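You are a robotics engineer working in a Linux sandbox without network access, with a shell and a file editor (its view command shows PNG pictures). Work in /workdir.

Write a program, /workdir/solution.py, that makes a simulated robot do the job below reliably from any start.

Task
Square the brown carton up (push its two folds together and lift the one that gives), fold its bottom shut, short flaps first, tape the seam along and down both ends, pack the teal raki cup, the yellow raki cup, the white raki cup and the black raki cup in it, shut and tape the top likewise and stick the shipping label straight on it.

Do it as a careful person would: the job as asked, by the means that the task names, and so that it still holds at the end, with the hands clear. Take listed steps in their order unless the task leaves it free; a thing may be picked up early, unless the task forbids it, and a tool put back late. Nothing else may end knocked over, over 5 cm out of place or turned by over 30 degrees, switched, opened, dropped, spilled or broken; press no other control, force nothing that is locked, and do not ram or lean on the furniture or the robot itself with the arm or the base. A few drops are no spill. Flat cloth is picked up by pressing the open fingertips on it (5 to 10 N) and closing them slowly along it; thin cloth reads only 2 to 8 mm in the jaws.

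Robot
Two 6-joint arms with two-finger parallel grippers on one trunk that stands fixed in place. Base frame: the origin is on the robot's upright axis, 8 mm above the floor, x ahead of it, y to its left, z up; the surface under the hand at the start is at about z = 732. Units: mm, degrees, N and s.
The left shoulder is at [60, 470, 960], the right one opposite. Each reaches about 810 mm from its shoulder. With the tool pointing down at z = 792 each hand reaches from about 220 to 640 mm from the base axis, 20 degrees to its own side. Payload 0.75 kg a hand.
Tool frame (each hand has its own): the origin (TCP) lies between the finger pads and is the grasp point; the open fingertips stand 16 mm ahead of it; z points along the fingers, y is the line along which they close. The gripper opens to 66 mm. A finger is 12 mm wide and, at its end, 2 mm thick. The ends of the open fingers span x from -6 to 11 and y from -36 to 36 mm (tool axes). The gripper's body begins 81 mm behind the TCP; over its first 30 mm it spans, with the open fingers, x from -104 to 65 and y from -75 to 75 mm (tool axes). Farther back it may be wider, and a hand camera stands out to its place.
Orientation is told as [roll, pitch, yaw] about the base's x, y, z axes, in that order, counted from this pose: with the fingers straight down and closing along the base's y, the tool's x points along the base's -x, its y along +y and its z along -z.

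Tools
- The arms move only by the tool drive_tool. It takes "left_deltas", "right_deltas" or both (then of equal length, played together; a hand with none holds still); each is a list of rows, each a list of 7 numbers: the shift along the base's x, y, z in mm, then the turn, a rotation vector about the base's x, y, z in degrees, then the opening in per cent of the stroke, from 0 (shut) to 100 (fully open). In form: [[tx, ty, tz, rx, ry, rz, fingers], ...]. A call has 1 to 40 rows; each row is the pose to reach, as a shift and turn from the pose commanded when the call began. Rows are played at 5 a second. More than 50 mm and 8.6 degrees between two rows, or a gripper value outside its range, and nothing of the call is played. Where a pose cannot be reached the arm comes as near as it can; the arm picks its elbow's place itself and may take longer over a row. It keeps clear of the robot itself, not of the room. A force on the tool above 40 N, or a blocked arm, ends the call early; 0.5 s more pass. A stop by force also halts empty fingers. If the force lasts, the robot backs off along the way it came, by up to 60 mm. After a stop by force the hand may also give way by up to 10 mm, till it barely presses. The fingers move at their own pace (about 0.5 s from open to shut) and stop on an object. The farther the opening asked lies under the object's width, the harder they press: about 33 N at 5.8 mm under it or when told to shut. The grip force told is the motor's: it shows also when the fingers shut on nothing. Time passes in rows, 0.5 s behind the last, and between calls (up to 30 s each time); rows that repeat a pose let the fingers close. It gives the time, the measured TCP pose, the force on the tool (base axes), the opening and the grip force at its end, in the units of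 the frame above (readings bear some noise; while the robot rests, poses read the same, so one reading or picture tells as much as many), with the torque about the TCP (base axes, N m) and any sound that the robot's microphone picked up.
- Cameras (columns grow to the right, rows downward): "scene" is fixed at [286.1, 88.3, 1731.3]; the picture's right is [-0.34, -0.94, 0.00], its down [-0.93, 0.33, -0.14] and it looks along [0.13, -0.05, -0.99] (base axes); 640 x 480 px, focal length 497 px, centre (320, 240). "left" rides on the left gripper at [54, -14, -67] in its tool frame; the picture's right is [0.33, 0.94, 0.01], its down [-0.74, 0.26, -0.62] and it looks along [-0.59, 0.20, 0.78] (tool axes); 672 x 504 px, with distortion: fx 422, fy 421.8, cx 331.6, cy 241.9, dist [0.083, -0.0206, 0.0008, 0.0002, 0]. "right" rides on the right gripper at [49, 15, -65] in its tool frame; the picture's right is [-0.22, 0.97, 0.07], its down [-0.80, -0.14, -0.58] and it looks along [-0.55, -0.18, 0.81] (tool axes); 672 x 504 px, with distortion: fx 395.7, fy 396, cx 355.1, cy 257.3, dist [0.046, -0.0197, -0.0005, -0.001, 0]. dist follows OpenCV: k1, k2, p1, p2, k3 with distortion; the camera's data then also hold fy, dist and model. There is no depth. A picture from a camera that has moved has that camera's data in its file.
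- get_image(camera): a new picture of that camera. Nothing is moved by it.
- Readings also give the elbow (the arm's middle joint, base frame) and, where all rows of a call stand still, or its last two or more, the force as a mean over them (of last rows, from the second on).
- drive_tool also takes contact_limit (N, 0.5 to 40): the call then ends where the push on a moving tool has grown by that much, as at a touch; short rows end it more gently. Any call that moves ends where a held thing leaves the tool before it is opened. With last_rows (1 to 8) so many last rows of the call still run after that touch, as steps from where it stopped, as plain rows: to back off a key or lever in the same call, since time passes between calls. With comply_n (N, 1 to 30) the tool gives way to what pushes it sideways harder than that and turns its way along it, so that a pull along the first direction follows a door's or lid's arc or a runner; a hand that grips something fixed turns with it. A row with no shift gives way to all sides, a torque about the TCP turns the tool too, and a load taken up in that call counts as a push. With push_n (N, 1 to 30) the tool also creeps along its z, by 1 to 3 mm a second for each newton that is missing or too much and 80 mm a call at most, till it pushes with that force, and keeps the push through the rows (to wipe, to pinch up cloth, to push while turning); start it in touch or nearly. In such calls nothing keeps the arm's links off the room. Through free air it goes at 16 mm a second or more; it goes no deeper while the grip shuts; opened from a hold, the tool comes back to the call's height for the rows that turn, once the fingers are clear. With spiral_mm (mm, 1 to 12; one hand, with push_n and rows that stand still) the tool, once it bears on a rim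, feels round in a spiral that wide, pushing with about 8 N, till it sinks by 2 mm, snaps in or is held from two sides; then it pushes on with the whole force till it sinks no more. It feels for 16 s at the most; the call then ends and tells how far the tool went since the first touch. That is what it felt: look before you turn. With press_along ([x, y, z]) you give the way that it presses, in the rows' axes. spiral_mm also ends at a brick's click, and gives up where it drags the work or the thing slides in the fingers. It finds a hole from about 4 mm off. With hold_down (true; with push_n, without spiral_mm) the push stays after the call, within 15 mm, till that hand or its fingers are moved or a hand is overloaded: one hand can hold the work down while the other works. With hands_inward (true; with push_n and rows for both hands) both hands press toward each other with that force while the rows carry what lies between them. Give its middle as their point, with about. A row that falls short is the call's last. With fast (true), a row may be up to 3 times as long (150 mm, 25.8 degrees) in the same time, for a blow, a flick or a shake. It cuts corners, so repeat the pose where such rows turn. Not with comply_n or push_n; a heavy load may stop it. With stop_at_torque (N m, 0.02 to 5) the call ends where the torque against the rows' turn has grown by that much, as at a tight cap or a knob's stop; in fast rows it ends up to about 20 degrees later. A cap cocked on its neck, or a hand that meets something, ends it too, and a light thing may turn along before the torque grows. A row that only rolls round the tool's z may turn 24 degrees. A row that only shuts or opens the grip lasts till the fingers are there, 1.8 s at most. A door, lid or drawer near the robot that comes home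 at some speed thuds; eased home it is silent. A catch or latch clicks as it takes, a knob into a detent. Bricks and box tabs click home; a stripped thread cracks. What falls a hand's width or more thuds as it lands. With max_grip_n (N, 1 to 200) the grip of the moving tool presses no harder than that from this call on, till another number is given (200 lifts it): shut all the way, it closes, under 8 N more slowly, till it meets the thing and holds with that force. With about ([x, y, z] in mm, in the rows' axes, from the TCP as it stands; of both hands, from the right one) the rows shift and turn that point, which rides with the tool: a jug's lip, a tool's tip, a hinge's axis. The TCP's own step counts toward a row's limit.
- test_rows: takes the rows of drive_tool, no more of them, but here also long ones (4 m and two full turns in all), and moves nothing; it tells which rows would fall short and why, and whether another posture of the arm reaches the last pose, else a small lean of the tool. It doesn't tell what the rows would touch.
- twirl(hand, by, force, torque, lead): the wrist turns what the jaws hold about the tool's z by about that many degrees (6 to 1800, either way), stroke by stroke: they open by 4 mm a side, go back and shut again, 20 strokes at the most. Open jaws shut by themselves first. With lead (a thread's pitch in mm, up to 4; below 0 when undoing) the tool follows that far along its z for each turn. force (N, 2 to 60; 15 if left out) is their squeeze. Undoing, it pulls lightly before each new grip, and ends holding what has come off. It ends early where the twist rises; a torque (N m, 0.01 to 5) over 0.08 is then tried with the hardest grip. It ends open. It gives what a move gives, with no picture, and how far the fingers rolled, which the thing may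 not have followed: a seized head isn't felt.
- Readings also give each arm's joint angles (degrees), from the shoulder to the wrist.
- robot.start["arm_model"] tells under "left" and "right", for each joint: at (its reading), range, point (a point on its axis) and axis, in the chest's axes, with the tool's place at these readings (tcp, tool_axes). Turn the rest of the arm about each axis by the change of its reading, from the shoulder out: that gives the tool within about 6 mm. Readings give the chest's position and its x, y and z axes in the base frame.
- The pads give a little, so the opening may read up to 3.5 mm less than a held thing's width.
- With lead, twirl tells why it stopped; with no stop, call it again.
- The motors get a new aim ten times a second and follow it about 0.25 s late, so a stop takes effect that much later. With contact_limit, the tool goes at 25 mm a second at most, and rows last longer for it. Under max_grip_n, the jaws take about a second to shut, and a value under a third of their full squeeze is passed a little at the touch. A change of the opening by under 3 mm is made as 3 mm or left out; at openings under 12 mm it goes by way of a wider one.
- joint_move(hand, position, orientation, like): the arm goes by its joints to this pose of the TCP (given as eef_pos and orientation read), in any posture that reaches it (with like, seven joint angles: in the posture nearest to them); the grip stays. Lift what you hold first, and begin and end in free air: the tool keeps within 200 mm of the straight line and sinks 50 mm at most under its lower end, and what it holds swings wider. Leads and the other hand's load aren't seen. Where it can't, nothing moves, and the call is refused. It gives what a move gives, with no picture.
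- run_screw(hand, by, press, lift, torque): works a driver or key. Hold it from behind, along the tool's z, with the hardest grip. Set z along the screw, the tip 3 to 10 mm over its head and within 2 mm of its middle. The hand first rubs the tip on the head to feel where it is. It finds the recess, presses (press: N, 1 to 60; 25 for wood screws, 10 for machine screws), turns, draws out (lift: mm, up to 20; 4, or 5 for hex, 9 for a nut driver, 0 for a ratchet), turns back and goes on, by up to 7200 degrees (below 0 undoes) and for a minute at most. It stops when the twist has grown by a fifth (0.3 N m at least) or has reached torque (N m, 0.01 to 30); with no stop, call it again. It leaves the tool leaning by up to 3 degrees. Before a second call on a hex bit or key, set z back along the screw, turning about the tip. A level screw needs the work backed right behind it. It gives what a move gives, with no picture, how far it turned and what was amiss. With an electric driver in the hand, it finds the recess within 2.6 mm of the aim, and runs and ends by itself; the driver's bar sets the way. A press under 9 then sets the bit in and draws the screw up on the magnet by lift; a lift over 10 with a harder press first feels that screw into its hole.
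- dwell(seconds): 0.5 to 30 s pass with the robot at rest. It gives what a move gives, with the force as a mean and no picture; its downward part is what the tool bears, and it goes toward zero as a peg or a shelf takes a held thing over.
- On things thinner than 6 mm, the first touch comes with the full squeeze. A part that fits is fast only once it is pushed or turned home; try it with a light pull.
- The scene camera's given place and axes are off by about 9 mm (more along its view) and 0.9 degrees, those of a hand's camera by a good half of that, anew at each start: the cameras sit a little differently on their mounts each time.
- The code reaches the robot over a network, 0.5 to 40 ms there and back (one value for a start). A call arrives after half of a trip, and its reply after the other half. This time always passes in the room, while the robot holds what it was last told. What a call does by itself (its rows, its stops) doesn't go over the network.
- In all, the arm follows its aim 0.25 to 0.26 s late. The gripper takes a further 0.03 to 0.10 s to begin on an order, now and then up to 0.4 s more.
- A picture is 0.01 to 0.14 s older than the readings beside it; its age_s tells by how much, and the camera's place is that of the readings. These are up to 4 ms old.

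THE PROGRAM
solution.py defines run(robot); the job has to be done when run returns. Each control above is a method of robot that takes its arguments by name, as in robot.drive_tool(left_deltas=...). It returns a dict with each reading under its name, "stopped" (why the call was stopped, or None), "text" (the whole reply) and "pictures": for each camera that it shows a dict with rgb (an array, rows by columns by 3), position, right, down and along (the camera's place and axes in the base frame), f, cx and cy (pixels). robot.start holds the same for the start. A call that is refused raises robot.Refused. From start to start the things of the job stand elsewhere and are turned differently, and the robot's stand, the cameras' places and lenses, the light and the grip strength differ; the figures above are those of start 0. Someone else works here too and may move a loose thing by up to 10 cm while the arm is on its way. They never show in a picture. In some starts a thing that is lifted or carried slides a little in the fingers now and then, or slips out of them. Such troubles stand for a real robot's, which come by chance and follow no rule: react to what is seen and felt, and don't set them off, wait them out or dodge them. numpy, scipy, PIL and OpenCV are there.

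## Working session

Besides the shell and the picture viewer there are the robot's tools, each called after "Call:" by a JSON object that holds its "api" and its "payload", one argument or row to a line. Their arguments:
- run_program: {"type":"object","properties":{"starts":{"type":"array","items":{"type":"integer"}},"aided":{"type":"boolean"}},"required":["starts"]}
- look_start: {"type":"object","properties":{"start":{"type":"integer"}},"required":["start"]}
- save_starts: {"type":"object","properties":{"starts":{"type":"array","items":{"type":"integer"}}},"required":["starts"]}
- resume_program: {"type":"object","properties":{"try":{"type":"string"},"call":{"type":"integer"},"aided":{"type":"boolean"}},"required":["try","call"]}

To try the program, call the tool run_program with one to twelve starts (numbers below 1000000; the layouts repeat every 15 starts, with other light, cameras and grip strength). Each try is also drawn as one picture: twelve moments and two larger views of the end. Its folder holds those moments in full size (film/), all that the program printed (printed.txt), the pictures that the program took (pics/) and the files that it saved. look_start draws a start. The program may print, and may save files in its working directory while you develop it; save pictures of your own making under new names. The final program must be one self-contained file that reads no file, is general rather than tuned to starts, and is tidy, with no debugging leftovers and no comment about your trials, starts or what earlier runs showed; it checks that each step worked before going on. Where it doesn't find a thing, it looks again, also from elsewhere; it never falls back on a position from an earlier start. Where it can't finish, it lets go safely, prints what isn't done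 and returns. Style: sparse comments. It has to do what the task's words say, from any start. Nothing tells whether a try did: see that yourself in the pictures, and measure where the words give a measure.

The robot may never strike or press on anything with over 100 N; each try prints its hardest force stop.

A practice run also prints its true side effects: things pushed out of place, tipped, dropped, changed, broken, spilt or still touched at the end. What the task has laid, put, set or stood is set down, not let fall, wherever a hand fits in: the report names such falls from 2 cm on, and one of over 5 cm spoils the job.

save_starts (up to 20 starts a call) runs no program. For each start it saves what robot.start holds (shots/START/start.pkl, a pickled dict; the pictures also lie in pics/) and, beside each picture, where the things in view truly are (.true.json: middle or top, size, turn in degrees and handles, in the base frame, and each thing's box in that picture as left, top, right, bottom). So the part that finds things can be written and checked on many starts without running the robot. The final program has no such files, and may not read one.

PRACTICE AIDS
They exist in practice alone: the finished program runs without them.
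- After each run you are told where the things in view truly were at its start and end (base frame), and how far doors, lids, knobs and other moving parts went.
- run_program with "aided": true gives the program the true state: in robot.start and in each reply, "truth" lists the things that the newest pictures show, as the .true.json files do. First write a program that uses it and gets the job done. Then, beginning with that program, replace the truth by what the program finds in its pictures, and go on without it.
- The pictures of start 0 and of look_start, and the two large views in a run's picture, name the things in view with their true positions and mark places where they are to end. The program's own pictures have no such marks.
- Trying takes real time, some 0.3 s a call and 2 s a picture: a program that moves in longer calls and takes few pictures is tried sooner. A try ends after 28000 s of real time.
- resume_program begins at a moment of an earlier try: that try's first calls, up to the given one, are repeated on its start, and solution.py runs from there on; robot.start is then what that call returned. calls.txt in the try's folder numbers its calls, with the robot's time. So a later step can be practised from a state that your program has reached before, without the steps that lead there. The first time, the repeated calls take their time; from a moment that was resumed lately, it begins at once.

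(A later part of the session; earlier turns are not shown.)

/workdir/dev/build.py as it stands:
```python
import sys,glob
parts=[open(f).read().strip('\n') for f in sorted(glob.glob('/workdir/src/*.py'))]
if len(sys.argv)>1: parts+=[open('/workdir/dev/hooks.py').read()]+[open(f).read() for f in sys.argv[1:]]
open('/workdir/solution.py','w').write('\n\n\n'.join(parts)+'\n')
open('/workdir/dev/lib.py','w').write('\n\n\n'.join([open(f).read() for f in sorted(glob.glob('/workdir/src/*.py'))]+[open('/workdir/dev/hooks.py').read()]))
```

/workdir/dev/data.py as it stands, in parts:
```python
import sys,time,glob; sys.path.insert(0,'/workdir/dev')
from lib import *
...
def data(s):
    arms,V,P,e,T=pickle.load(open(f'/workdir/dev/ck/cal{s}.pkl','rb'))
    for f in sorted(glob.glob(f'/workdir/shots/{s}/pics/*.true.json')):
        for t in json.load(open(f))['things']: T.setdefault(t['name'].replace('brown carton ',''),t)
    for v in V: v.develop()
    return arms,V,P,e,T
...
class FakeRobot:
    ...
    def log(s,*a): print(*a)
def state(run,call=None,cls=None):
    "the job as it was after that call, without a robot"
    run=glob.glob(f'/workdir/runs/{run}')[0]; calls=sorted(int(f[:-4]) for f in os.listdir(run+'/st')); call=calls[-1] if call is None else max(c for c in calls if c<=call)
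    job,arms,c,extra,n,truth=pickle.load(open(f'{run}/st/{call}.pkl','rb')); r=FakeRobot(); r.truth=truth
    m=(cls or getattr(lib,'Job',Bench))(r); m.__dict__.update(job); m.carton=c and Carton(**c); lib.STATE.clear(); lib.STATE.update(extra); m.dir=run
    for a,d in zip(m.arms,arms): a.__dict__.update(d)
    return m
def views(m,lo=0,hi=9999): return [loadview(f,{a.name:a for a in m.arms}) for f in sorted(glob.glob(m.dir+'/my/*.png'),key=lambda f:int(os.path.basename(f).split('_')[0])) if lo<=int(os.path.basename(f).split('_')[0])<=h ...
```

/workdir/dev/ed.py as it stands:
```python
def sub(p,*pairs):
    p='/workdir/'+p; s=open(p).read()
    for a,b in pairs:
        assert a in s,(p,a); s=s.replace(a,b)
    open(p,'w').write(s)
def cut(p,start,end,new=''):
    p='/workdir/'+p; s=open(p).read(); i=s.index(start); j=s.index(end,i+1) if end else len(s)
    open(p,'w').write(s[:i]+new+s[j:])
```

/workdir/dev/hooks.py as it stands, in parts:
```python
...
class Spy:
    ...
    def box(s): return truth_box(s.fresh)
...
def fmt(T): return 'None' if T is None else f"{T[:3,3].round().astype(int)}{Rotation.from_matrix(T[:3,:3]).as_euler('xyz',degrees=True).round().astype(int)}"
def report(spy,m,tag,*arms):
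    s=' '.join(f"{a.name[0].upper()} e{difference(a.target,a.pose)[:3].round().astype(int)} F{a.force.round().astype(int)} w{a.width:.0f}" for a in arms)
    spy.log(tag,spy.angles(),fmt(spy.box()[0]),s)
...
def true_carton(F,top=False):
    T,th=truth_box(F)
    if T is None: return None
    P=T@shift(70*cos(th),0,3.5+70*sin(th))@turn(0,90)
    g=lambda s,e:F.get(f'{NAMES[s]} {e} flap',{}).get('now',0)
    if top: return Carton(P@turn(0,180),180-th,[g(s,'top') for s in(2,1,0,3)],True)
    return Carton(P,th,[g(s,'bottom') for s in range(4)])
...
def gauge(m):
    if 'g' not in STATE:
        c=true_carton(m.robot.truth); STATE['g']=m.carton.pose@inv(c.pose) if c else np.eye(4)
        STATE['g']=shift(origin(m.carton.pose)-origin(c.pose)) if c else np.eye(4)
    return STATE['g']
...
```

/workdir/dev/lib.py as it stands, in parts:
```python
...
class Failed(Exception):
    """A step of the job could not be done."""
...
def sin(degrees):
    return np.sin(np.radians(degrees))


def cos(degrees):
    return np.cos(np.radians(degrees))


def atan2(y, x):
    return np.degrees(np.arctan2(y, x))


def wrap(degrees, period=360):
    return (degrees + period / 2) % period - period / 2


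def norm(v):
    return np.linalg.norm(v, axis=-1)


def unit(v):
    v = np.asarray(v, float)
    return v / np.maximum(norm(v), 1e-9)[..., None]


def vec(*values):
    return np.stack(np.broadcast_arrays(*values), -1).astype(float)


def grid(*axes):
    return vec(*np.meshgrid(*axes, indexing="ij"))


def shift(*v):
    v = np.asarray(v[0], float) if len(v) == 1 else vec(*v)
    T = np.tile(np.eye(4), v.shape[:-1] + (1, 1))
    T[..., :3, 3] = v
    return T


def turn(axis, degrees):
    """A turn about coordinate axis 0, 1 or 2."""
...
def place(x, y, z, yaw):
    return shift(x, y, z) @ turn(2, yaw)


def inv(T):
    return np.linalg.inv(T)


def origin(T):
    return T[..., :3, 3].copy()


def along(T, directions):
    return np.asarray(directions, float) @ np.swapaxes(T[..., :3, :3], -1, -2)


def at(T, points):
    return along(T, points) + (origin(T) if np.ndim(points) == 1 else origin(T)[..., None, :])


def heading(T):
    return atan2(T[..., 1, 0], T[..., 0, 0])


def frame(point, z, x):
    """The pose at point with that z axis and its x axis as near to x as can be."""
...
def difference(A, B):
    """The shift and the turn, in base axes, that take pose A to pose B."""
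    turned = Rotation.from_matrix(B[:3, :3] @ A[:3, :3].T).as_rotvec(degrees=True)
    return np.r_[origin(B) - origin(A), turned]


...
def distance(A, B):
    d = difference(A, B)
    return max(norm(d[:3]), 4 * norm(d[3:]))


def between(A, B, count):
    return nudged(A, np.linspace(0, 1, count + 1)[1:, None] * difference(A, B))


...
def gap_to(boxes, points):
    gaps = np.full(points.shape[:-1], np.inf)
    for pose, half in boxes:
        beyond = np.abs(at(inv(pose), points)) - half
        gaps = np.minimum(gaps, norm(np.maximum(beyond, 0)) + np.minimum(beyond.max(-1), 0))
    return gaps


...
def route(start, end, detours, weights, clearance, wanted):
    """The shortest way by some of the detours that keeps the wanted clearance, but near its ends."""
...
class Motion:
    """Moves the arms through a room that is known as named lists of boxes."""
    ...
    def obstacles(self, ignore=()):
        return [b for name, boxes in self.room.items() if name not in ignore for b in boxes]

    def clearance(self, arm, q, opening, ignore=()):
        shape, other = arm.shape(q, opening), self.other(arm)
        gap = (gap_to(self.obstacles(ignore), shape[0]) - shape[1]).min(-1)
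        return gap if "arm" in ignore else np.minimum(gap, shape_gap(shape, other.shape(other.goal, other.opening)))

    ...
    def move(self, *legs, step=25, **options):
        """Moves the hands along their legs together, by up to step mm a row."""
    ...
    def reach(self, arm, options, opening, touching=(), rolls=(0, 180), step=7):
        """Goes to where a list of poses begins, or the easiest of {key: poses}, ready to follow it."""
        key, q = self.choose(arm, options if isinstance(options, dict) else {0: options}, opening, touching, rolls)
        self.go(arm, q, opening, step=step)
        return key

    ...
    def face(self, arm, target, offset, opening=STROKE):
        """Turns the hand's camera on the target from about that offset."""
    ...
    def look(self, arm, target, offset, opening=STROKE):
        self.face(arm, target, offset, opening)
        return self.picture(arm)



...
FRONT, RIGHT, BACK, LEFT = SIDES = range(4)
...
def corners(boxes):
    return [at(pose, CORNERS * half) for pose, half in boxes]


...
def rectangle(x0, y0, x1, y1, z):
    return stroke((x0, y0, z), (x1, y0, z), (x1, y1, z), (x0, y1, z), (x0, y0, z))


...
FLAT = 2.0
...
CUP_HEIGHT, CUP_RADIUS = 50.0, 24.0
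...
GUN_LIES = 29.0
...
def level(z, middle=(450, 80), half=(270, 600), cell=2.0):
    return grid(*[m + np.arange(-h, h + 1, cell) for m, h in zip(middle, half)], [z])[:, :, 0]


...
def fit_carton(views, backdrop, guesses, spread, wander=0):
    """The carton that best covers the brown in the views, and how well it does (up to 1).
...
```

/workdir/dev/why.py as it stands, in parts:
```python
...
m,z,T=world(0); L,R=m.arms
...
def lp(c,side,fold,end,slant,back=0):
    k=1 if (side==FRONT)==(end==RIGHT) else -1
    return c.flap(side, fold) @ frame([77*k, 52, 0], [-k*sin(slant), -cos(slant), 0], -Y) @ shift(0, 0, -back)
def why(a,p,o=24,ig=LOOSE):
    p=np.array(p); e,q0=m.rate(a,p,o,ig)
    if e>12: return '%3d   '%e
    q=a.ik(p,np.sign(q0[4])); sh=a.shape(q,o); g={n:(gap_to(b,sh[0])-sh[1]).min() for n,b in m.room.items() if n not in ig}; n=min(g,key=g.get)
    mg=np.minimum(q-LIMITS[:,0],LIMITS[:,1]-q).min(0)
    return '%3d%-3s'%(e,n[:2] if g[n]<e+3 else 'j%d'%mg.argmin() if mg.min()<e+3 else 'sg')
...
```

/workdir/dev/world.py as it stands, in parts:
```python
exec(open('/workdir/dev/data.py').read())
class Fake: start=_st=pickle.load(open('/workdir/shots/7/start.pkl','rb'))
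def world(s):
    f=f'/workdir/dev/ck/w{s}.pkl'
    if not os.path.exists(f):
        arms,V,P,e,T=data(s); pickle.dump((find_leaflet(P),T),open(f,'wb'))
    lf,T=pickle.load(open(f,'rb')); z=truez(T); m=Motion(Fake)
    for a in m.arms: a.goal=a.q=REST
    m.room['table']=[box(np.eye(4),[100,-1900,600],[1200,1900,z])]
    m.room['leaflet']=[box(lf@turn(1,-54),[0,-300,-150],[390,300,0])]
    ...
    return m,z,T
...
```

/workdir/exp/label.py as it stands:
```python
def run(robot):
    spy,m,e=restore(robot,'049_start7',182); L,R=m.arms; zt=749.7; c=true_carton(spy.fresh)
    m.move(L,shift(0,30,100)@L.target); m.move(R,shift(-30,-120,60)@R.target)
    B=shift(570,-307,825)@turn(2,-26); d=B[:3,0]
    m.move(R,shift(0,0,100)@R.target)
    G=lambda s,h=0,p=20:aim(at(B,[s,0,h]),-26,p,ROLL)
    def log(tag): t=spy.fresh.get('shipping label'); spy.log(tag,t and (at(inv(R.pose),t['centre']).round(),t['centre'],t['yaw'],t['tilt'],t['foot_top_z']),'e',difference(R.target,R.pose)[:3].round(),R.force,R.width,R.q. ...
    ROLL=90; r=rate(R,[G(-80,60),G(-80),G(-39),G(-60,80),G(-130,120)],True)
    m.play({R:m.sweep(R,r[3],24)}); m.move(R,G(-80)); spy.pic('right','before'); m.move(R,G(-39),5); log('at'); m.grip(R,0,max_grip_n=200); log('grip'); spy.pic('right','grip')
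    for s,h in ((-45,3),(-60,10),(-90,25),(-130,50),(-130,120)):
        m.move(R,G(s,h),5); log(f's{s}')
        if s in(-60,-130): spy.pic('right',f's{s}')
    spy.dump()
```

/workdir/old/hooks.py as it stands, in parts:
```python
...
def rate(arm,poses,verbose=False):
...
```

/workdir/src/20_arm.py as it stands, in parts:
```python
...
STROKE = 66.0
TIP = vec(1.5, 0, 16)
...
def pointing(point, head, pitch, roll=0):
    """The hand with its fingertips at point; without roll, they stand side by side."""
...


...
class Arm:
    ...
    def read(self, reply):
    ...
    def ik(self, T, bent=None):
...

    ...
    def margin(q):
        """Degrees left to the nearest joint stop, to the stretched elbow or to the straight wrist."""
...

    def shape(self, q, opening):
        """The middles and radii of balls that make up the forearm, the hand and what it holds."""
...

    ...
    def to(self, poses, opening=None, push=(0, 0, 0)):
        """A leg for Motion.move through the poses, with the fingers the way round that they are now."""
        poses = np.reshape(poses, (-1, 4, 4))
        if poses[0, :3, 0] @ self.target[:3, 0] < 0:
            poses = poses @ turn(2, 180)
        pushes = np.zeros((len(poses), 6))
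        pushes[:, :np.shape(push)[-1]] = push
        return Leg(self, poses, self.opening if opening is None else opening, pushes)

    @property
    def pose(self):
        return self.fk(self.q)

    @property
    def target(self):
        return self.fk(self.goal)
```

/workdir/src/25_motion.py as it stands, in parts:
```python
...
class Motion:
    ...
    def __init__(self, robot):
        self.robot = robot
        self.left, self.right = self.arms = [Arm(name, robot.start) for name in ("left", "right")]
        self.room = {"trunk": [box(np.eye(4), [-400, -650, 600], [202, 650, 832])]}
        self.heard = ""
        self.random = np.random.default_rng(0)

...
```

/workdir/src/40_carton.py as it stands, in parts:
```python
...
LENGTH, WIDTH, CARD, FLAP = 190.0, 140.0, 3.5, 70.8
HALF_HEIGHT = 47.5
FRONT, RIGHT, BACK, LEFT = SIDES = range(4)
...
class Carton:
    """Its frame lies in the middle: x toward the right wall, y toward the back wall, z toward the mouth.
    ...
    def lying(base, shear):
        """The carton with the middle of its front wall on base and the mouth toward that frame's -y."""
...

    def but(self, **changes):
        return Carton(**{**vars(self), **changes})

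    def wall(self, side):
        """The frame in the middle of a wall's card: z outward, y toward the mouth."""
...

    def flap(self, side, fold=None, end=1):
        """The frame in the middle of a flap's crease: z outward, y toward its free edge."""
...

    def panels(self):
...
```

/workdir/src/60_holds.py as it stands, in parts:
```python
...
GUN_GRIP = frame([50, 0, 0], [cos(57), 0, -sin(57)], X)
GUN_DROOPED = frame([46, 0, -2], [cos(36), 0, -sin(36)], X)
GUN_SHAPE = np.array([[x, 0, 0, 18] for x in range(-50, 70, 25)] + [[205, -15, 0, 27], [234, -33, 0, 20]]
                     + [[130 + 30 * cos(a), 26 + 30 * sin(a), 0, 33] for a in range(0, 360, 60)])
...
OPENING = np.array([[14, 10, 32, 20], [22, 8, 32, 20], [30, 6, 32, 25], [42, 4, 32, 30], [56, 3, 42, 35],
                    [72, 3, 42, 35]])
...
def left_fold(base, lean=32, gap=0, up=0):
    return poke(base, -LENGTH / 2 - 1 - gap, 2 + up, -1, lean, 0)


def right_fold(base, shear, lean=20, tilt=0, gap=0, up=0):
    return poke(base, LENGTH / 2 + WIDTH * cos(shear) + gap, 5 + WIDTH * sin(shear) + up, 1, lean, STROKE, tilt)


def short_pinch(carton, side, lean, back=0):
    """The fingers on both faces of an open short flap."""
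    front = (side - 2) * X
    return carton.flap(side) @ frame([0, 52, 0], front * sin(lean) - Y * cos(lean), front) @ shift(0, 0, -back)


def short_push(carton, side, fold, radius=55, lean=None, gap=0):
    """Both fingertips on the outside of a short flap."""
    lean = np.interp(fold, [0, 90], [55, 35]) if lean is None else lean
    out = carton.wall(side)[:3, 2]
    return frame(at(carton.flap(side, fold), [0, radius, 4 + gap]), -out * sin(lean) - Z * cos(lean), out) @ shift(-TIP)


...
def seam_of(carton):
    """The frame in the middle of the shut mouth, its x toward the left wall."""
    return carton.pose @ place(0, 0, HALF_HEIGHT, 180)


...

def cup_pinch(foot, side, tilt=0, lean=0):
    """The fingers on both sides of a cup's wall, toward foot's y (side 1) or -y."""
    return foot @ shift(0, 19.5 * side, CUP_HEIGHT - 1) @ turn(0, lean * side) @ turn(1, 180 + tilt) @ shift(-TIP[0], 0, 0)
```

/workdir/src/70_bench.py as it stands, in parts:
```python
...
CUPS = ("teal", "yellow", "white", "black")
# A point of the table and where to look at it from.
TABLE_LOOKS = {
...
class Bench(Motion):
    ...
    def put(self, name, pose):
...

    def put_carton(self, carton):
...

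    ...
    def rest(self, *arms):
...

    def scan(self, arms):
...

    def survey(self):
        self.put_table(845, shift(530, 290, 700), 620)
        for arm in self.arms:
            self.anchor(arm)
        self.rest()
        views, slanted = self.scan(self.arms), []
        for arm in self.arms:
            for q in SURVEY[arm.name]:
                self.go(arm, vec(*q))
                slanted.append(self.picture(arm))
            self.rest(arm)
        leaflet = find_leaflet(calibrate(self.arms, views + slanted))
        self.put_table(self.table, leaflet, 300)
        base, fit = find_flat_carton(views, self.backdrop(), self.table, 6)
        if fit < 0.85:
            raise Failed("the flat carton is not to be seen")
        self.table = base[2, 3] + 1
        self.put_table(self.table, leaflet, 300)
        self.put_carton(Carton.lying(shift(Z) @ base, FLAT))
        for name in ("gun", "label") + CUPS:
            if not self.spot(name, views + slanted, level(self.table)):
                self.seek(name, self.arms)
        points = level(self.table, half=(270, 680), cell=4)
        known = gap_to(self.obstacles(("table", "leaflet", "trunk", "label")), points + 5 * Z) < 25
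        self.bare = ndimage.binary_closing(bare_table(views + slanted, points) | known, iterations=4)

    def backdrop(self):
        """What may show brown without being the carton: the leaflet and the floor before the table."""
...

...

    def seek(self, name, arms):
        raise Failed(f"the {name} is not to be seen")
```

```bash
cd /workdir
python3 - <<'E'
import sys; sys.path.insert(0,'/workdir/dev')
from ed import *
sub('src/25_motion.py',('[box(np.eye(4), [-400, -650, 600], [202, 650, 832])]}','[box(np.eye(4), [-400, -650, 780], [200, 650, 840]),\n                               box(np.eye(4), [-400, -650, 600], [110, 650, 780])]}'))
sub('dev/build.py',("parts=[open(f).read().strip('\\n')","parts=[''.join(l for l in open(f) if len(sys.argv)>1 or '# DEV' not in l).strip('\\n')"))
sub('src/40_carton.py',('''    def but(self''','''    @property
    def base(self):
        return self.wall(FRONT) @ turn(0, 180) @ shift(0, 0, -CARD / 2)

    def but(self'''))
cut('src/60_holds.py','def short_pinch','def short_push','''def lip_pinch(carton, slant, pitch=0, back=0):
    """The fingers on both faces of the open back flap, in its middle."""
    return (carton.flap(BACK) @ shift(0, 56, 0) @ turn(0, pitch) @ frame([0, 0, 0], [-sin(slant), -cos(slant), 0], X)
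            @ shift(0, 0, -back))


def tipping(start, end, angles, foot, lift):
    """Poses of a carton that goes from one spot to another as it tips (0: mouth up, 90: lying, 180: mouth down)."""
    spots = np.concatenate([[start], between(start, end, len(angles) - 1)])
    heights = np.maximum(foot * cos(angles), -OPEN_HEIGHT * cos(angles)) + (WIDTH / 2 + CARD) * sin(angles)
    return spots @ shift(0, 0, heights + lift) @ turn(0, angles)


''')
sub('src/40_carton.py',('HALF_HEIGHT = 47.5','SHUT_HEIGHT, OPEN_HEIGHT = 47.5, 116.4'))
sub('src/60_holds.py',('HALF_HEIGHT','SHUT_HEIGHT'))
cut('src/60_holds.py','def cup_pinch',None,'''def cup_pinch(side, tilt):
    """The fingers on both sides of a cup's wall, toward the cup's y (side 1) or -y."""
    return shift(0, 19.5 * side, CUP_HEIGHT - 1) @ turn(1, 180 + tilt) @ shift(-TIP[0], 0, 0)


def cup_berth(carton, u, w):
    """A cup's way down to its quarter of the carton, leaning so that the gripper misses the flaps."""
    spot = carton.pose @ place(34 * u, 30 * w, 6 - SHUT_HEIGHT, -90 * w)
    return spot @ shift(0, 0, vec(180, 110, 25, 3)) @ turn(0, -6 * u * w * BERTH) @ turn(1, vec(-6, -3, 0, 0))
BERTH=-1
''')
E
python3 dev/build.py; cat > /tmp/b.py <<'E'
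__name__='x'; exec(open('/workdir/dev/why.py').read())
c=Carton.lying(place(400,10,z,-95),70); print(fmt(c.base))
IG=('teal','yellow','white','black','gun','arm')
c=Carton(place(365,10,z+47.5,-95),90,sealed=True); m.room['carton']=c.panels()
for u in(1,-1):
  for w in(1,-1):
    p=cup_berth(c,u,w)@cup_pinch(-u*w,12); l=inv(c.pose)@p[-1]; print(u,w,origin(l),at(l,[0,0,-78]),at(l,[-94,0,-115]),why(R,p,8,IG))
for t in(6,12,18,24):
    p=cup_berth(c,1,1)@cup_pinch(-1,t); sh=R.shape(R.ik(p[-1],1),8); g=gap_to(c.panels(),sh[0])-sh[1]; print(t,g[10:27].round())
for x,y,hd in itertools.product((350,365,380),(10,25,40,55),(-95,-105)):
    c=Carton(place(x,y,z+47.5,hd),90,sealed=True); d=Carton(place(400,70,z+47.5,-135),90); mid=c.but(pose=between(c.pose,d.pose,2)[0])
    print(x,y,'%4d'%hd,''.join(why(R,cup_berth(c,u,w)@cup_pinch(-u*w,12),8,IG+('carton',)) for u in(1,-1) for w in(1,-1)),'F',''.join(why(R,[lp(c,0,0,1,sl,40)]+[lp(c,0,f,1,sl) for f in(0,25,50,72,45)]+[lp(k,0,45,1,sl) for k in(mid,d)],24,IG+('carton',)) for sl in(30,42,55)))
E
python3 /tmp/b.py
```

```text
[400  10 732][  0   0 -95]
1 1 [ 9.5 28.5  7.9] [ 1.5 12.3 83.8] [ -0.2 -87.3 100.3]  -2ca 
1 -1 [  9.5 -28.5   7.9] [  1.5 -12.3  83.8] [ -0.2  87.3 100.3]  -2ca 
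-1 1 [-9.5 28.5  7.9] [-1.5 12.3 83.8] [  0.2 -87.3 100.3]   0ca 
-1 -1 [ -9.5 -28.5   7.9] [ -1.5 -12.3  83.8] [  0.2  87.3 100.3]   0ca 
6 [-19.  19.  45.  45.  45.  16.  17.  17.  17.  17.  16.  12. -29.  19.  19.  37.  64.]
12 [-16.  19.  49.  52.  45.  16.  19.  25.  25.  25.  16.  -1. -18.  30.  31.  40.  58.]
18 [ -7.  20.  44.  44.  44.  15.  19.  33.  33.  33.  16. -13.  -9.  28.  28.  25.  43.]
24 [  3.  20.  37.  37.  37.  15.  19.  41.  41.  41.  16. -23.  -1.  17.  17.  10.  30.]
350 10  -95  -2j2  11j1  15    15    F  -8fe -15fe  -8fe 
350 10 -105  -2j2   8j2  15    15    F  -7fe  -3fe  -3fe 
350 25  -95  -2j2  -2j2   6j2  13    F  -3fe  -1fe  -4sg 
350 25 -105  -2j2  -2j2  11j2  13    F   5fe   5sg   4fe 
350 40  -95  -2j2  -2j2  -2j2  -2j2  F   9fe   8fe   4fe 
350 40 -105  -2j2  -2j2  -2j2  -2j2  F  15     4sg  12   
350 55  -95  -4j1  -6j1  -2j2  -2j2  F  11j1  11f2   7fe 
350 55 -105  -6j1  -6j1  -2j2  -2j2  F  15     5sg  12   
365 10  -95  -2j2  -2j2  13    14    F -22fe -18f2 -20fe 
365 10 -105  -2j2  -2j2  15    14    F -10fe -11fe -14fe 
365 25  -95  -2j2  -2j2  -2j2  10j1  F  -9f2 -10fe -12fe 
365 25 -105  -2j2  -2j2  -2j2  10j2  F   2fe  -2fe   0fe 
365 40  -95  -2j2  -6j1  -2j2  -2j2  F   3f2  -1fe   1f2 
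365 40 -105  -2j2  -6j1  -2j2  -2j2  F   9fe   6sg   6fe 
365 55  -95  -6j1  -6j1  -2j2  -2j2  F   8j1   9f2   5fe 
365 55 -105  -6j1  -6j1  -2j2  -2j2  F  15     6sg   8fe 
380 10  -95  -2j2  -2j2  -2j2  11j1  F -23f2 -26fe -24fe 
380 10 -105  -2j2  -2j2   2j2  12    F -15fe -20fe -12fe 
380 25  -95  -2j2  -5j1  -2j2  -2j2  F -15f2 -17fe -17f2 
380 25 -105  -2j2  -3j1  -2j2  -2j2  F -11fe  -7f2  -8fe 
380 40  -95  -6j1  -6j1  -2j2  -2j2  F  -1f2  -6f2  -8fe 
380 40 -105  -6j1  -6j1  -2j2  -2j2  F   2fe   3fe   0fe 
380 55  -95  -6j1  -6j1  -2j2  -6j1  F   6j1   7f2   3f2 
380 55 -105  -6j1  -6j1  -2j2  -6j1  F  13     8f2   6fe 
```

```bash
cd /workdir && python3 - <<'E'
import sys; sys.path.insert(0,'/workdir/dev')
from ed import *
sub('src/60_holds.py',('turn(1, 180 + tilt)','turn(1, 180 - tilt)'),('-90 * w)','90 * w)'),('turn(0, -6 * u * w * BERTH) @ turn(1, vec(-6, -3, 0, 0))\nBERTH=-1','turn(0, -6 * u * w) @ turn(1, vec(6, 3, 0, 0))'))
E
python3 dev/build.py; cat > /tmp/b.py <<'E'
__name__='x'; exec(open('/workdir/dev/why.py').read())
IG=('teal','yellow','white','black','gun','arm')
c=Carton(place(350,0,z+47.5,-95),90,sealed=True); m.room['carton']=c.panels()
for u in(1,-1):
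  for w in(1,-1):
    p=cup_berth(c,u,w)@cup_pinch(u*w,12); l=inv(c.pose)@p[-1]; print(u,w,origin(l),at(l,[0,0,-78]),at(l,[-94,0,-115]),why(R,p,8,IG))
for t in(6,12,18,24):
    p=cup_berth(c,1,1)@cup_pinch(1,t); sh=R.shape(R.ik(p[-1],1),8); g=gap_to(c.panels(),sh[0])-sh[1]; print(t,g[10:27].round())
for x,y,hd in itertools.product((350,370),(-30,-15,0,15),(-95,-110)):
    c=Carton(place(x,y,z+47.5,hd),90,sealed=True)
    print(x,y,'%4d'%hd,' | '.join(''.join(why(R,(cup_berth(c,u,w)@cup_pinch(u*w,t))[k:],8,IG+('carton',)) for u in(1,-1) for w in(1,-1)) for t,k in((12,0),(18,0),(18,2))))
for x,y,hd in((385,70,-100),(390,80,-100),(385,70,-105)):
  for h in(116.4,47.5):
    c=Carton(place(x,y,z+h,hd),90,sealed=True); d=Carton(place(400,70,z+h,-135),90); mid=c.but(pose=between(c.pose,d.pose,2)[0])
    print(x,y,hd,'F',''.join(why(R,[lp(c,0,0,1,sl,40)]+[lp(c,0,f,1,sl) for f in(0,25,50,72,45)]+[lp(k,0,45,1,sl) for k in(mid,d)],24,IG+('carton',)) for sl in(30,42,55)),why(R,[short_push(c,RIGHT,f) for f in(0,50,100)]+[short_push(c,RIGHT,96,40,60)],60,IG+('carton',)))
E
python3 /tmp/b.py
```

```text
1 1 [ 9.5 31.5  8.5] [ 1.5 15.3 84.4] [ -4.3  99.5 139.8]   2ca 
1 -1 [  9.5 -31.5   8.5] [  1.5 -15.3  84.4] [ -4.3 -99.5 139.8]   2ca 
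-1 1 [-9.5 31.5  8.5] [-1.5 15.3 84.4] [  4.3  99.5 139.8]   2ca 
-1 -1 [ -9.5 -31.5   8.5] [ -1.5 -15.3  84.4] [  4.3 -99.5 139.8]   2ca 
6 [20. 16. 16. 16. 16. 16. 16. 44. 44. 44. 19. -4. 10. 16. 16. 35. 63.]
12 [13. 16. 24. 24. 24. 19. 16. 45. 51. 49. 19.  4.  3. 28. 27. 43. 60.]
18 [ 7. 16. 32. 32. 32. 19. 15. 45. 45. 45. 19. 14.  0. 31. 31. 28. 45.]
24 [ 2. 16. 40. 40. 40. 19. 15. 38. 38. 38. 20. 26.  3. 20. 20. 12. 32.]
350 -30  -95  15    15    15    15    |  15    15    15    15    |  15    15    15    15   
350 -30 -110  15    15    15    15    |  15    15    15    15    |  15    15    15    15   
350 -15  -95  15    15    15    15    |  15    14    15    15    |  15    14    15    15   
350 -15 -110  15    15    15    15    |  15    15    15    15    |  15    15    15    15   
350 0  -95   5j2  13    15    15    |  15    10j1  15    15    |  15    10j1  15    15   
350 0 -110  10j2  14    15    15    |  15    12    15    15    |  15    12    15    15   
350 15  -95  -2j2   6j2  15    15    |  -2j2  -2j2  15    12    |  14     6j1  15    12   
350 15 -110  -2j2  -2j2  15    15    |  -2j2  -2j2  15    14    |  12     8j1  15    14   
370 -30  -95  15    15    15    15    |  15    14    15    15    |  15    14    15    15   
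370 -30 -110  15    15    15    15    |  15    15    15    15    |  15    15    15    15   
370 -15  -95   8j2  14    15    15    |  15    11j1  15    15    |  15    11j1  15    15   
370 -15 -110  12    14    15    15    |  15    12    15    15    |  15    12    15    15   
370 0  -95  -2j2  10j1  15    15    |   5j2  -2j2  15    12    |  15     7j1  15    12   
370 0 -110  -2j2   1j2  15    15    |  -2j2  -2j2  15    14    |  13     9j1  15    14   
370 15  -95  -2j2  -2j2  -2j2  12    |  -2j2  -2j2  15     9j1  |  12     1j1  15     9j1 
370 15 -110  -2j2  -2j2   7j2  13    |  -2j2  -2j2  15    11j1  |   9j1   4j1  15    11j1 
385 70 -100 F  15    15    14     15   
385 70 -100 F   7j1  12     5f2   15   
390 80 -100 F  13    15    14     15   
390 80 -100 F   5j1  12     7f2   15   
385 70 -105 F  15    15     7sg   14   
385 70 -105 F  11j1   9sg  10fe   11sg 
```

```bash
cd /workdir
python3 - <<'E'
import sys; sys.path.insert(0,'/workdir/dev')
from ed import *
cut('src/70_bench.py','    def seek(',None,'''    def around(self, name):
        return level(self.table, origin(self.things[name])[:2], (300, 300) if name == "gun" else (170, 170))

    def seek(self, name, arm):
        """Looks for a thing from above its last place, then all over the table."""
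        if name in self.things:
            middle = np.mean(corners(self.room[name]), (0, 1))
            views = [self.look(arm, middle, vec(x, -80 * arm.sign, 270)) for x in (-100, 20)]
            if self.spot(name, views, self.around(name)):
                return
        self.rest()
        if not self.spot(name, self.scan(self.arms), level(self.table)):
            raise Failed(f"the {name} is not to be seen")

    def approach(self, name, arm, holds, opening, rolls=(0,)):
        """Brings the hand before a thing, ready for one of the holds {key: poses in the thing's frame}."""
        for _ in range(5):
            thing = self.things[name]
            key = self.reach(arm, {k: thing @ poses for k, poses in holds.items()}, opening, (name,), rolls)
            if not self.spot(name, [self.picture(arm)], self.around(name)):
                self.seek(name, arm)
            elif distance(thing, self.things[name]) < 15:
                return key
        raise Failed(f"the {name} does not stay in its place")

    def see_carton(self, guesses, shear=0, folds=0, arms=None):
        """Finds the carton anew, near one of the guesses; its shear and folds may differ by about that much."""
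        middle = origin(guesses[0].pose)
        for wander, back in ((0, 60), (120, 130), (240, 0)):
            views = [self.look(arm, middle, vec(-back, -200 * arm.sign, 270)) for arm in arms or self.arms]
            carton, fit = fit_carton(views, self.backdrop(), guesses, (15, 15, 0, 6, shear, folds), wander)
            self.robot.log('carton', fmt(carton.pose), carton.shear, carton.folds, round(fit, 2), coff(self, carton))  # DEV
            if fit > 0.85:
                return self.put_carton(carton)
        raise Failed("the carton does not look as it should")

    def spare(self, points, busy, ignore):
        """How far points of the table are from its edge, from things on it and from the busy boxes."""
        cells = (points[..., :2] - MAP[0, 0, :2]) / MAP_CELL
        bare = ndimage.map_coordinates(ndimage.distance_transform_edt(self.bare), np.moveaxis(cells, -1, 0), order=1)
        return np.minimum(MAP_CELL * bare, gap_to(self.obstacles(("table", "trunk") + ignore) + busy, points))
''')
sub('src/70_bench.py',('self.seek(name, self.arms)','self.seek(name, self.right)'),('level(self.table, half=(270, 680), cell=4)','MAP + self.table * Z'),('# A point of the table','MAP_CELL = 4\nMAP = level(0, half=(270, 680), cell=MAP_CELL)\n# A point of the table'))
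E
cat >> dev/hooks.py <<'E'
def coff(m,c):
    t=true_carton(m.robot.fresh,STATE.get('top',False))
    return t and f"off{difference(gauge(m)@t.pose,c.pose)} true {t.shear:.0f} {t.folds}"
def rep(m,tag,*arms): report(m.robot,m,tag,*(arms or m.arms))
E
cat > src/80_job.py <<'E'
# ----------------------------------------------------------------- the job

# Where on the table both arms can do each kind of work: x, y, heading.
FOLDING, TAPING, PACKING = (385, 70, -100), (400, 70, -135), (350, -5, -105)
FLAT_EDGE = rectangle(-95, -117, 235, 117, 6)[::4]
ON_CARTON = ("carton", "table", "arm")


def squaring(base):
    """The outermost poses of the left and of the right hand while they open the carton."""
    return ([left_fold(base, gap=12, up=70), left_fold(base, gap=12), left_fold(base, 42), left_fold(base, 42, 20, 25)],
            [right_fold(base, FLAT, gap=15, up=70), right_fold(base, FLAT, gap=15), right_fold(base, 42, 30),
             right_fold(base, 90, 35, 10), right_fold(base, 145, 40, 20)])


def raising(lying, spot, slant):
    """The poses of a hand that takes the lying carton by its flap and stands it on the spot."""
    start = place(*origin(lying.pose)[:2], spot[2, 3], heading(lying.pose))
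    way = tipping(start, spot, np.linspace(90, 0, 7), SHUT_HEIGHT if lying.sealed else OPEN_HEIGHT, 8)
    return ([shift(0, 0, 25) @ lip_pinch(lying, slant, -20, 60), lip_pinch(lying, slant, -20, 40), lip_pinch(lying, slant, -20)]
            + list(lip_pinch(lying.but(pose=way[1:]), slant)))


class Job(Bench):
    def station(self, spot):
        return place(spot[0], spot[1], self.table, spot[2])

    def flat_at(self, spots):
        return place(spots[..., 0], spots[..., 1], self.table, spots[..., 2])

    def flat_spot(self):
        return np.r_[origin(self.carton.base)[:2], wrap(heading(self.carton.base) + 110) - 110]

    def squaring_spot(self):
        """The nearest spot for the flat carton where it can be opened and stood up."""
        here = self.flat_spot()
        spots = grid(np.arange(380, 481, 15), np.arange(100, 341, 20), np.arange(-130, -94, 7)).reshape(-1, 3)
        rated = []
        for spot in np.vstack([here, spots]):
            base, loose = self.flat_at(spot), ON_CARTON + CUPS + ("gun",)
            ease = gap_to(self.obstacles(loose), at(base, FLAT_EDGE)).min() - 10
            works = list(zip(self.arms, squaring(base), (0, STROKE)))
            for arm, poses, opening in works + [(self.left, raising(Carton.lying(base, 90), self.station(FOLDING), 35), 30)]:
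                if ease > 0:
                    ease = min(ease, self.rate(arm, poses, opening, loose)[0])
            cramped = gap_to(self.room["gun"], at(base, rectangle(-260, -65, -95, 65, 30))).min() < 0
            effort = norm((spot - here) * [1, 1, 2])
            rated.append((ease - 3 * cramped - 3 * (effort > 0) - effort / 100, spot))
        self.robot.log('squaring', here, rated[0][0], max(rated, key=lambda r: r[0]))  # DEV
        return max(rated, key=lambda r: r[0])[1]

    def flat_way(self, goal, ignore):
        """Spots by which the flat carton gets to the goal."""
        here = self.flat_spot()
        detours = here + (goal - here) * self.random.uniform(0, 1, (400, 3)) + self.random.normal(0, [45, 45, 0], (400, 3))
        boxes = self.obstacles(ON_CARTON + ignore)
        for wanted in (25, 15, 5):
            nodes = route(here, goal, detours, vec(1, 1, 2.5),
                          lambda spots: gap_to(boxes, at(self.flat_at(spots), FLAT_EDGE)).min(-1), wanted)
            if nodes is not None:
                return np.vstack([here] + [np.linspace(a, b, int(norm((b - a) * [1, 1, 2.5]) / 15) + 2)[1:]
                                           for a, b in zip(nodes, nodes[1:])])
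        raise Failed("the flat carton is hemmed in")

    def make_room(self):
        goal = self.squaring_spot()
        way = self.flat_at(self.flat_way(goal, CUPS + ("gun",)))
        busy = [box(base, [-105, -127, 0], [245, 127, 100]) for base in way]
        busy += [box(way[-1], [-250, -60, 0], [340, 60, 100]), box(self.station(PACKING), [-115, -95, 0], [115, 95, 100])]
        busy += [box(self.station(spot), [-190, -110, 0], [130, 130, 100]) for spot in (FOLDING, TAPING)]
        for name in sorted(CUPS, key=lambda name: self.things[name][1, 3]):
            if gap_to(busy, origin(self.things[name])) < CUP_RADIUS or not self.packable(self.things[name], CUPS):
                self.park_cup(name, busy)
        if (gap_to(busy, at(self.things["gun"], GUN_SHAPE[:, :3])) < GUN_SHAPE[:, 3]).any():
            self.park_gun(busy)
        self.drag(goal)

    # The cups

    def packable(self, foot, ignore):
        holds = foot @ turn(2, np.arange(0, 360, 60))[:, None] @ shift(0, 0, vec(0, 90)) @ cup_pinch(1, 15)
        return any(self.rate(self.right, poses, 30, ON_CARTON + ignore, (0,))[0] > 12 for poses in holds)

    def park_cup(self, name, busy):
        spots = level(self.table, (400, -220), (140, 220), 20).reshape(-1, 3)
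        worth = self.spare(spots + 25 * Z, busy, (name,)).clip(None, 60) - 0.08 * norm(spots - origin(self.things[name]))
        spots = itertools.islice((s for s in spots[np.argsort(-worth)] if self.packable(shift(s), (name,))), 2)
        ways = [place(*spot, yaw) @ shift(0, 0, vec(40, 12, 1)) for spot in spots for yaw in range(0, 360, 30)]
        self.shift_cup(name, [(arm, 1, tilt, ways) for tilt in (15, 25, 35) for arm in self.arms[::-1]])

    def shift_cup(self, name, plans):
        """Carries a cup by the easiest of the plans (arm, side, tilt, ways down to its new place)."""
        def holds(grip):
            return {yaw: turn(2, yaw) @ shift(0, 0, vec(60, 0)) @ grip for yaw in range(0, 360, 20)}

        def ease(plan):
            arm, side, tilt, ways = plan
            grip = cup_pinch(side, tilt)
            picks = [self.things[name] @ poses for poses in holds(grip).values()]
            return min(8, *(max(self.rate(arm, poses, 30, (name, "arm"), (0,))[0] for poses in choices)
                            for choices in (picks, [way @ grip for way in ways])))

        arm, side, tilt, ways = max(plans, key=ease)
        grip = cup_pinch(side, tilt)
        yaw = self.approach(name, arm, holds(grip), 30)
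        pinch = self.things[name] @ turn(2, yaw) @ grip
        self.move(arm.to([shift(0, 0, 30) @ pinch, pinch]), step=6)
        self.grip([arm], 0, max_grip_n=15)
        self.robot.log('cup', name, arm.name, tilt, yaw, arm.width)  # DEV
        if arm.width < 2.5:
            raise Failed(f"the {name} cup was missed")
        arm.held_shape = np.array([[*at(inv(grip), [0, 0, z]), 25] for z in (17, 33)])
        del self.room[name]
        self.move(arm.to(shift(0, 0, 40) @ pinch), step=8)
        way = ways[self.reach(arm, {k: way @ grip for k, way in enumerate(ways)}, 0, ("table",), (0,), 4)]
        self.move(arm.to(way[1:-1] @ grip), step=10)
        self.move(arm.to(way[-1] @ grip), step=3)
        self.grip([arm], 22)
        arm.held_shape = np.zeros((0, 4))
        self.put(name, shift(origin(way[-1])))
        self.move(arm.to(shift(0, 0, 20) @ way[-2::-1] @ grip), step=10)

    # The tape gun

    def park_gun(self, busy):
        spots = grid(np.arange(280, 461, 20), np.arange(300, 641, 20), [self.table + GUN_LIES], np.arange(-30, 61, 10))
        poses = place(*spots.reshape(-1, 4).T)
        spare = (self.spare(at(poses, GUN_SHAPE[3:, :3]), busy, ("gun",)) - GUN_SHAPE[3:, 3]).min(1)
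        spare = np.minimum(spare, gap_to(busy, at(poses, [-50, 0, 0])) - 18)
        worth = spare.clip(None, 20) - 0.05 * np.array([distance(pose, self.things["gun"]) for pose in poses])
        for pose in poses[np.argsort(-worth)]:
            if all(self.rate(self.left, pose @ shift(0, 0, vec(70, 0)) @ grip, 50, ("gun", "arm"), (0,))[0] > 5
                   for grip in (GUN_GRIP, GUN_DROOPED)):
                self.take_gun()
                return self.lay_gun(pose)

    def take_gun(self):
        arm = self.left
        self.approach("gun", arm, {0: shift(0, 0, vec(110, 0)) @ GUN_GRIP}, 50)
        grip = self.things["gun"] @ GUN_GRIP
        self.move(arm.to([shift(0, 0, 45) @ grip, grip]), step=8)
        self.grip([arm], 0, max_grip_n=200)
        self.robot.log('gun', arm.width)  # DEV
        if not 17 < arm.width < 26:
            raise Failed("the tape gun was missed")
        del self.room["gun"]
        arm.load = (4, vec(40, -15, 55))
        arm.held_shape = np.c_[at(inv(GUN_DROOPED), GUN_SHAPE[:, :3]), GUN_SHAPE[:, 3]]
        self.move(arm.to(shift(0, 0, 120) @ grip), step=6)

    def lay_gun(self, pose):
        arm = self.left
        way = pose @ shift(0, 0, vec(70, 20, 2)) @ GUN_DROOPED
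        self.reach(arm, way, 0, ("table", "carton"), (0,), 4)
        self.move(arm.to(way[1]), step=10)
        self.move(arm.to(way[2]), step=3)
        arm.load, arm.held_shape = None, np.zeros((0, 4))
        self.grip([arm], 50)
        self.put("gun", pose)
        self.move(arm.to(way[0]), step=10)

    # The carton

    def drag(self, goal):
        """Slides the flat carton to the goal under two fingertips."""
        dots = grid([-60, 0, 70, 140, 200], [-80, 0, 80], [9]).reshape(-1, 3)
        for _ in range(8):
            if norm((self.flat_spot() - goal) * [1, 1, 2.5]) < 15:
                return
            way = self.flat_at(self.flat_way(goal, ()))
            tracks = np.swapaxes(at(way, dots), 0, 1)
            poses, lasts = {}, {}
            for arm in self.arms:
                out = tracks - arm.shoulder
                poses[arm] = pointing(tracks, atan2(out[..., 1], out[..., 0]), np.interp(norm(out), [400, 750], [65, 45]))
                q = arm.ik(poses[arm], 1)
                free = (arm.margin(q) > 4) & (self.clearance(arm, q, 0, ON_CARTON) > 8)
                lasts[arm] = np.cumprod(free, 1).sum(1)
            apart = norm(dots[:, None] - dots)
            beside = np.cumprod(tracks[:, None, :, 1] - tracks[..., 1] > 30, 2).sum(2)
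            count = np.minimum(np.minimum(lasts[self.left][:, None], lasts[self.right]), beside) * (apart > 190)
            lopsided = norm((dots[:, None] + dots) / 2 - [70, 0, 9])
            pair = np.unravel_index((count + apart / 200 - lopsided / 40).argmax(), count.shape)
            self.robot.log('drag', self.flat_spot(), goal, dots[list(pair)].ravel(), count[pair], len(way))  # DEV
            if count[pair] < 2:
                break
            slides = {arm: poses[arm][k, :count[pair]] for arm, k in zip(self.arms, pair)}
            for arm, slide in slides.items():
                self.reach(arm, np.r_[shift(0, 0, 45) @ slide[:1], slide], 0, ON_CARTON)
            self.move(*[arm.to(shift(0, 0, 12) @ slide[0]) for arm, slide in slides.items()], step=10)
            self.move(*[arm.to(slide[0], push=-5 * Z) for arm, slide in slides.items()], step=3)
            self.move(*[arm.to(slide[1:], push=2 * unit(np.diff(at(slide, TIP), axis=0)) - 5 * Z)
                        for arm, slide in slides.items()], step=8)
            rep(self, 'dragged')  # DEV
            self.move(*[arm.to([arm.target, shift(0, 0, 45) @ arm.target]) for arm in self.arms], step=10)
            self.put_carton(Carton.lying(way[count[pair] - 1], FLAT))
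            self.see_carton([self.carton])
        raise Failed("the flat carton does not go where it can be opened")

    def feel(self, arm, pose):
        """Sets the fingertips on the table at the pose and tells by how much they stay above it."""
        self.move(arm.to(shift(0, 0, 12) @ pose), step=12)
        self.move(arm.to(shift(0, 0, -3) @ pose, push=-2 * Z), step=2)
        return (origin(arm.pose) - origin(pose))[2]

    def trim(self, arm, pose):
        """Brings the hand to the pose's height to within half a millimetre."""
        aim = pose
        for _ in range(4):
            self.move(arm.to(aim), step=3)
            miss = (origin(pose) - origin(arm.pose))[2]
            self.robot.log('trim', miss)  # DEV
            if abs(miss) < 0.5:
                break
            aim = shift(0, 0, 0.8 * miss) @ aim
        return aim[2, 3] - pose[2, 3]

    def square(self):
        left, right = self.arms
        base = self.carton.base
        for arm, poses, opening in zip(self.arms, squaring(base), (0, STROKE)):
            self.reach(arm, poses, opening, ON_CARTON)
        low = self.feel(left, left_fold(base, gap=10, up=-2))
        low += self.trim(left, left_fold(base, gap=8, up=low))
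        high = self.feel(right, right_fold(base, 0, gap=15, up=-3.3))
        high += self.trim(right, right_fold(base, FLAT, gap=8, up=high))
        self.robot.log('felt', low, high)  # DEV

        def push(shear, force, left_lean=32, right_lean=20, step=4):
            squeeze = force * along(base, [cos(0.42 * shear), 0, sin(0.42 * shear)])
            self.move(left.to(left_fold(base, left_lean, up=low), push=squeeze * [1, 1, 0]),
                      right.to(right_fold(base, shear, right_lean, up=high), push=-squeeze), step=step)
            rep(self, f'push {shear} {force} {at(inv(base) @ left.pose, TIP)} {at(inv(base) @ right.pose, TIP + Y * 33 * -np.sign(right.pose[2, 1]))}')  # DEV

        push(FLAT, 0, step=2)
        for shear, force in ((FLAT, 3), (FLAT, 6), (3, 9), (5, 12), (7, 13)):
            push(shear, force, step=2)
        for row in OPENING:
            push(*row)
        for shear in (80, 88, 95):
            self.move(left.to(left_fold(base, 42, up=low + shear - 75), push=2 * base[:3, 0]),
                      right.to(right_fold(base, shear, 35, 10, up=high), push=along(base, [-3, 0, -6])), step=5)
        rep(self, 'upright')  # DEV
        self.move(left.to([left_fold(base, 42, 25, 25), left_fold(base, 42, 170, 170)]), step=12)
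        arc = [right_fold(base, shear, 40, 20, up=high) for shear in range(95, 146, 10)]
        for _ in range(4):
            self.move(right.to(arc[1:], push=along(base, [-1, 0, -6])), step=7)
            self.move(right.to(arc[-2::-1], push=-4 * Z), step=7)
            rep(self, 'cycle')  # DEV
        self.move(right.to([right_fold(base, shear, 40, 20, up=high + up) for shear, up in ((90, 2), (84, 2), (82, 40))]), step=4)
        self.put_carton(Carton.lying(base, 89))
        self.see_carton([self.carton], shear=8)

    def stand_up(self, spot):
        arm, lying = self.left, self.carton
        ways = {slant: raising(lying, self.station(spot), slant) for slant in (30, 40, 15, 0)}
        way = ways[self.reach(arm, ways, 30, ("carton", "arm"))]
        self.move(arm.to(way[1:3]), step=7)
        self.grip([arm], 0, max_grip_n=15)
        rep(self, 'lip', arm)  # DEV
        self.rest(self.right)
        for pose in way[3:]:
            self.move(arm.to(pose), step=7)
            rep(self, 'raise', arm)  # DEV
        self.move(arm.to(shift(0, 0, -8) @ way[-1]), step=2)
        self.grip([arm], 24)
        self.move(arm.to(way[-1] @ shift(0, 0, -60)), step=10)
        self.put_carton(lying.but(pose=self.station(spot) @ shift(0, 0, SHUT_HEIGHT if lying.sealed else OPEN_HEIGHT)))
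        self.see_carton([self.carton], shear=4, folds=4)
E
python3 - <<'E'
import sys; sys.path.insert(0,'/workdir/dev')
from ed import *
sub('src/60_holds.py',('2 + up, -1, lean','3 + up, -1, lean'),('5 + WIDTH * sin(shear)','4 + WIDTH * sin(shear)'))
E
python3 dev/build.py; cat > dev/dry.py <<'E'
# offline: the job's planning with a robot that follows exactly and things that stay put
exec(open('/workdir/dev/data.py').read())
class Ideal(FakeRobot):
    fresh={}
    def __getattr__(s,n): return lambda **k:dict(stopped=None,text='')
class Dry(Job):
    def take(m,r): return r
    def play(m,paths,**k):
        Job.play(m,paths,**k)
        for a in m.arms: a.q=a.goal; a.width=a.opening or (22 if k.get('max_grip_n')==200 else 4)
    def picture(m,a): return None
    def spot(m,*a): return True
    def see_carton(m,guesses,shear=0,folds=0,arms=None):
        for a in arms or m.arms: m.face(a,origin(guesses[0].pose),vec(-60,-200*a.sign,270))
        m.put_carton(guesses[0])
    def trim(m,a,p): return 0
lib.rep=lambda *a:0
def dry(run,call=None):
    m=state(run,call,Dry); t=m.robot.truth; m.robot=Ideal(); m.robot.truth=t; m.room['trunk']=Motion(FakeRobot).room['trunk']; return m
E
cat > /tmp/a.py <<'E'
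exec(open('/workdir/dev/dry.py').read())
import traceback
for s in(0,2,5):
    m=dry(f'065_start{s}'); t=time.time()
    try: m.rest(); m.make_room(); m.square(); m.stand_up(FOLDING)
    except Failed as e: print('FAILED',e,[f.name+str(f.lineno) for f in traceback.extract_tb(e.__traceback__)][1:])
    print(s,time.time()-t)
E
python3 /tmp/a.py
```

```text
squaring [ 460.2  315.5 -112.6] -9.218274194981205 (np.float64(-5.054478329294879), array([ 440.,  120., -130.]))
cup yellow right 15 60 4
cup black right 15 60 4
cup teal left 15 0 4
FAILED the left hand has no room to work ['make_room1251', 'park_cup1267', 'shift_cup1293', 'reach464', 'choose379']
0 4.942866563796997
squaring [321.1 242.7 -16.8] -53.508615705888474 (np.float64(-8.37121890517072), array([425., 200., -95.]))
cup teal right 15 140 4
cup white right 25 40 4
cup yellow right 15 140 4
drag [321.1 242.7 -16.8] [425. 200. -95.] [-60. -80.   9. 200.  80.   9.] 0 21
FAILED the flat carton does not go where it can be opened ['make_room1254', 'drag1376']
2 10.073394298553467
squaring [326.1  13.4  20.6] -46.85765212348281 (np.float64(-2.5701955591295054), array([ 425.,  100., -123.]))
cup teal right 15 120 4
cup yellow right 15 100 4
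cup black right 25 40 4
drag [326.1  13.4  20.6] [ 425.  100. -123.] [-60. -80.   9. 200.  80.   9.] 0 32
FAILED the flat carton does not go where it can be opened ['make_room1254', 'drag1376']
5 10.317005395889282
```

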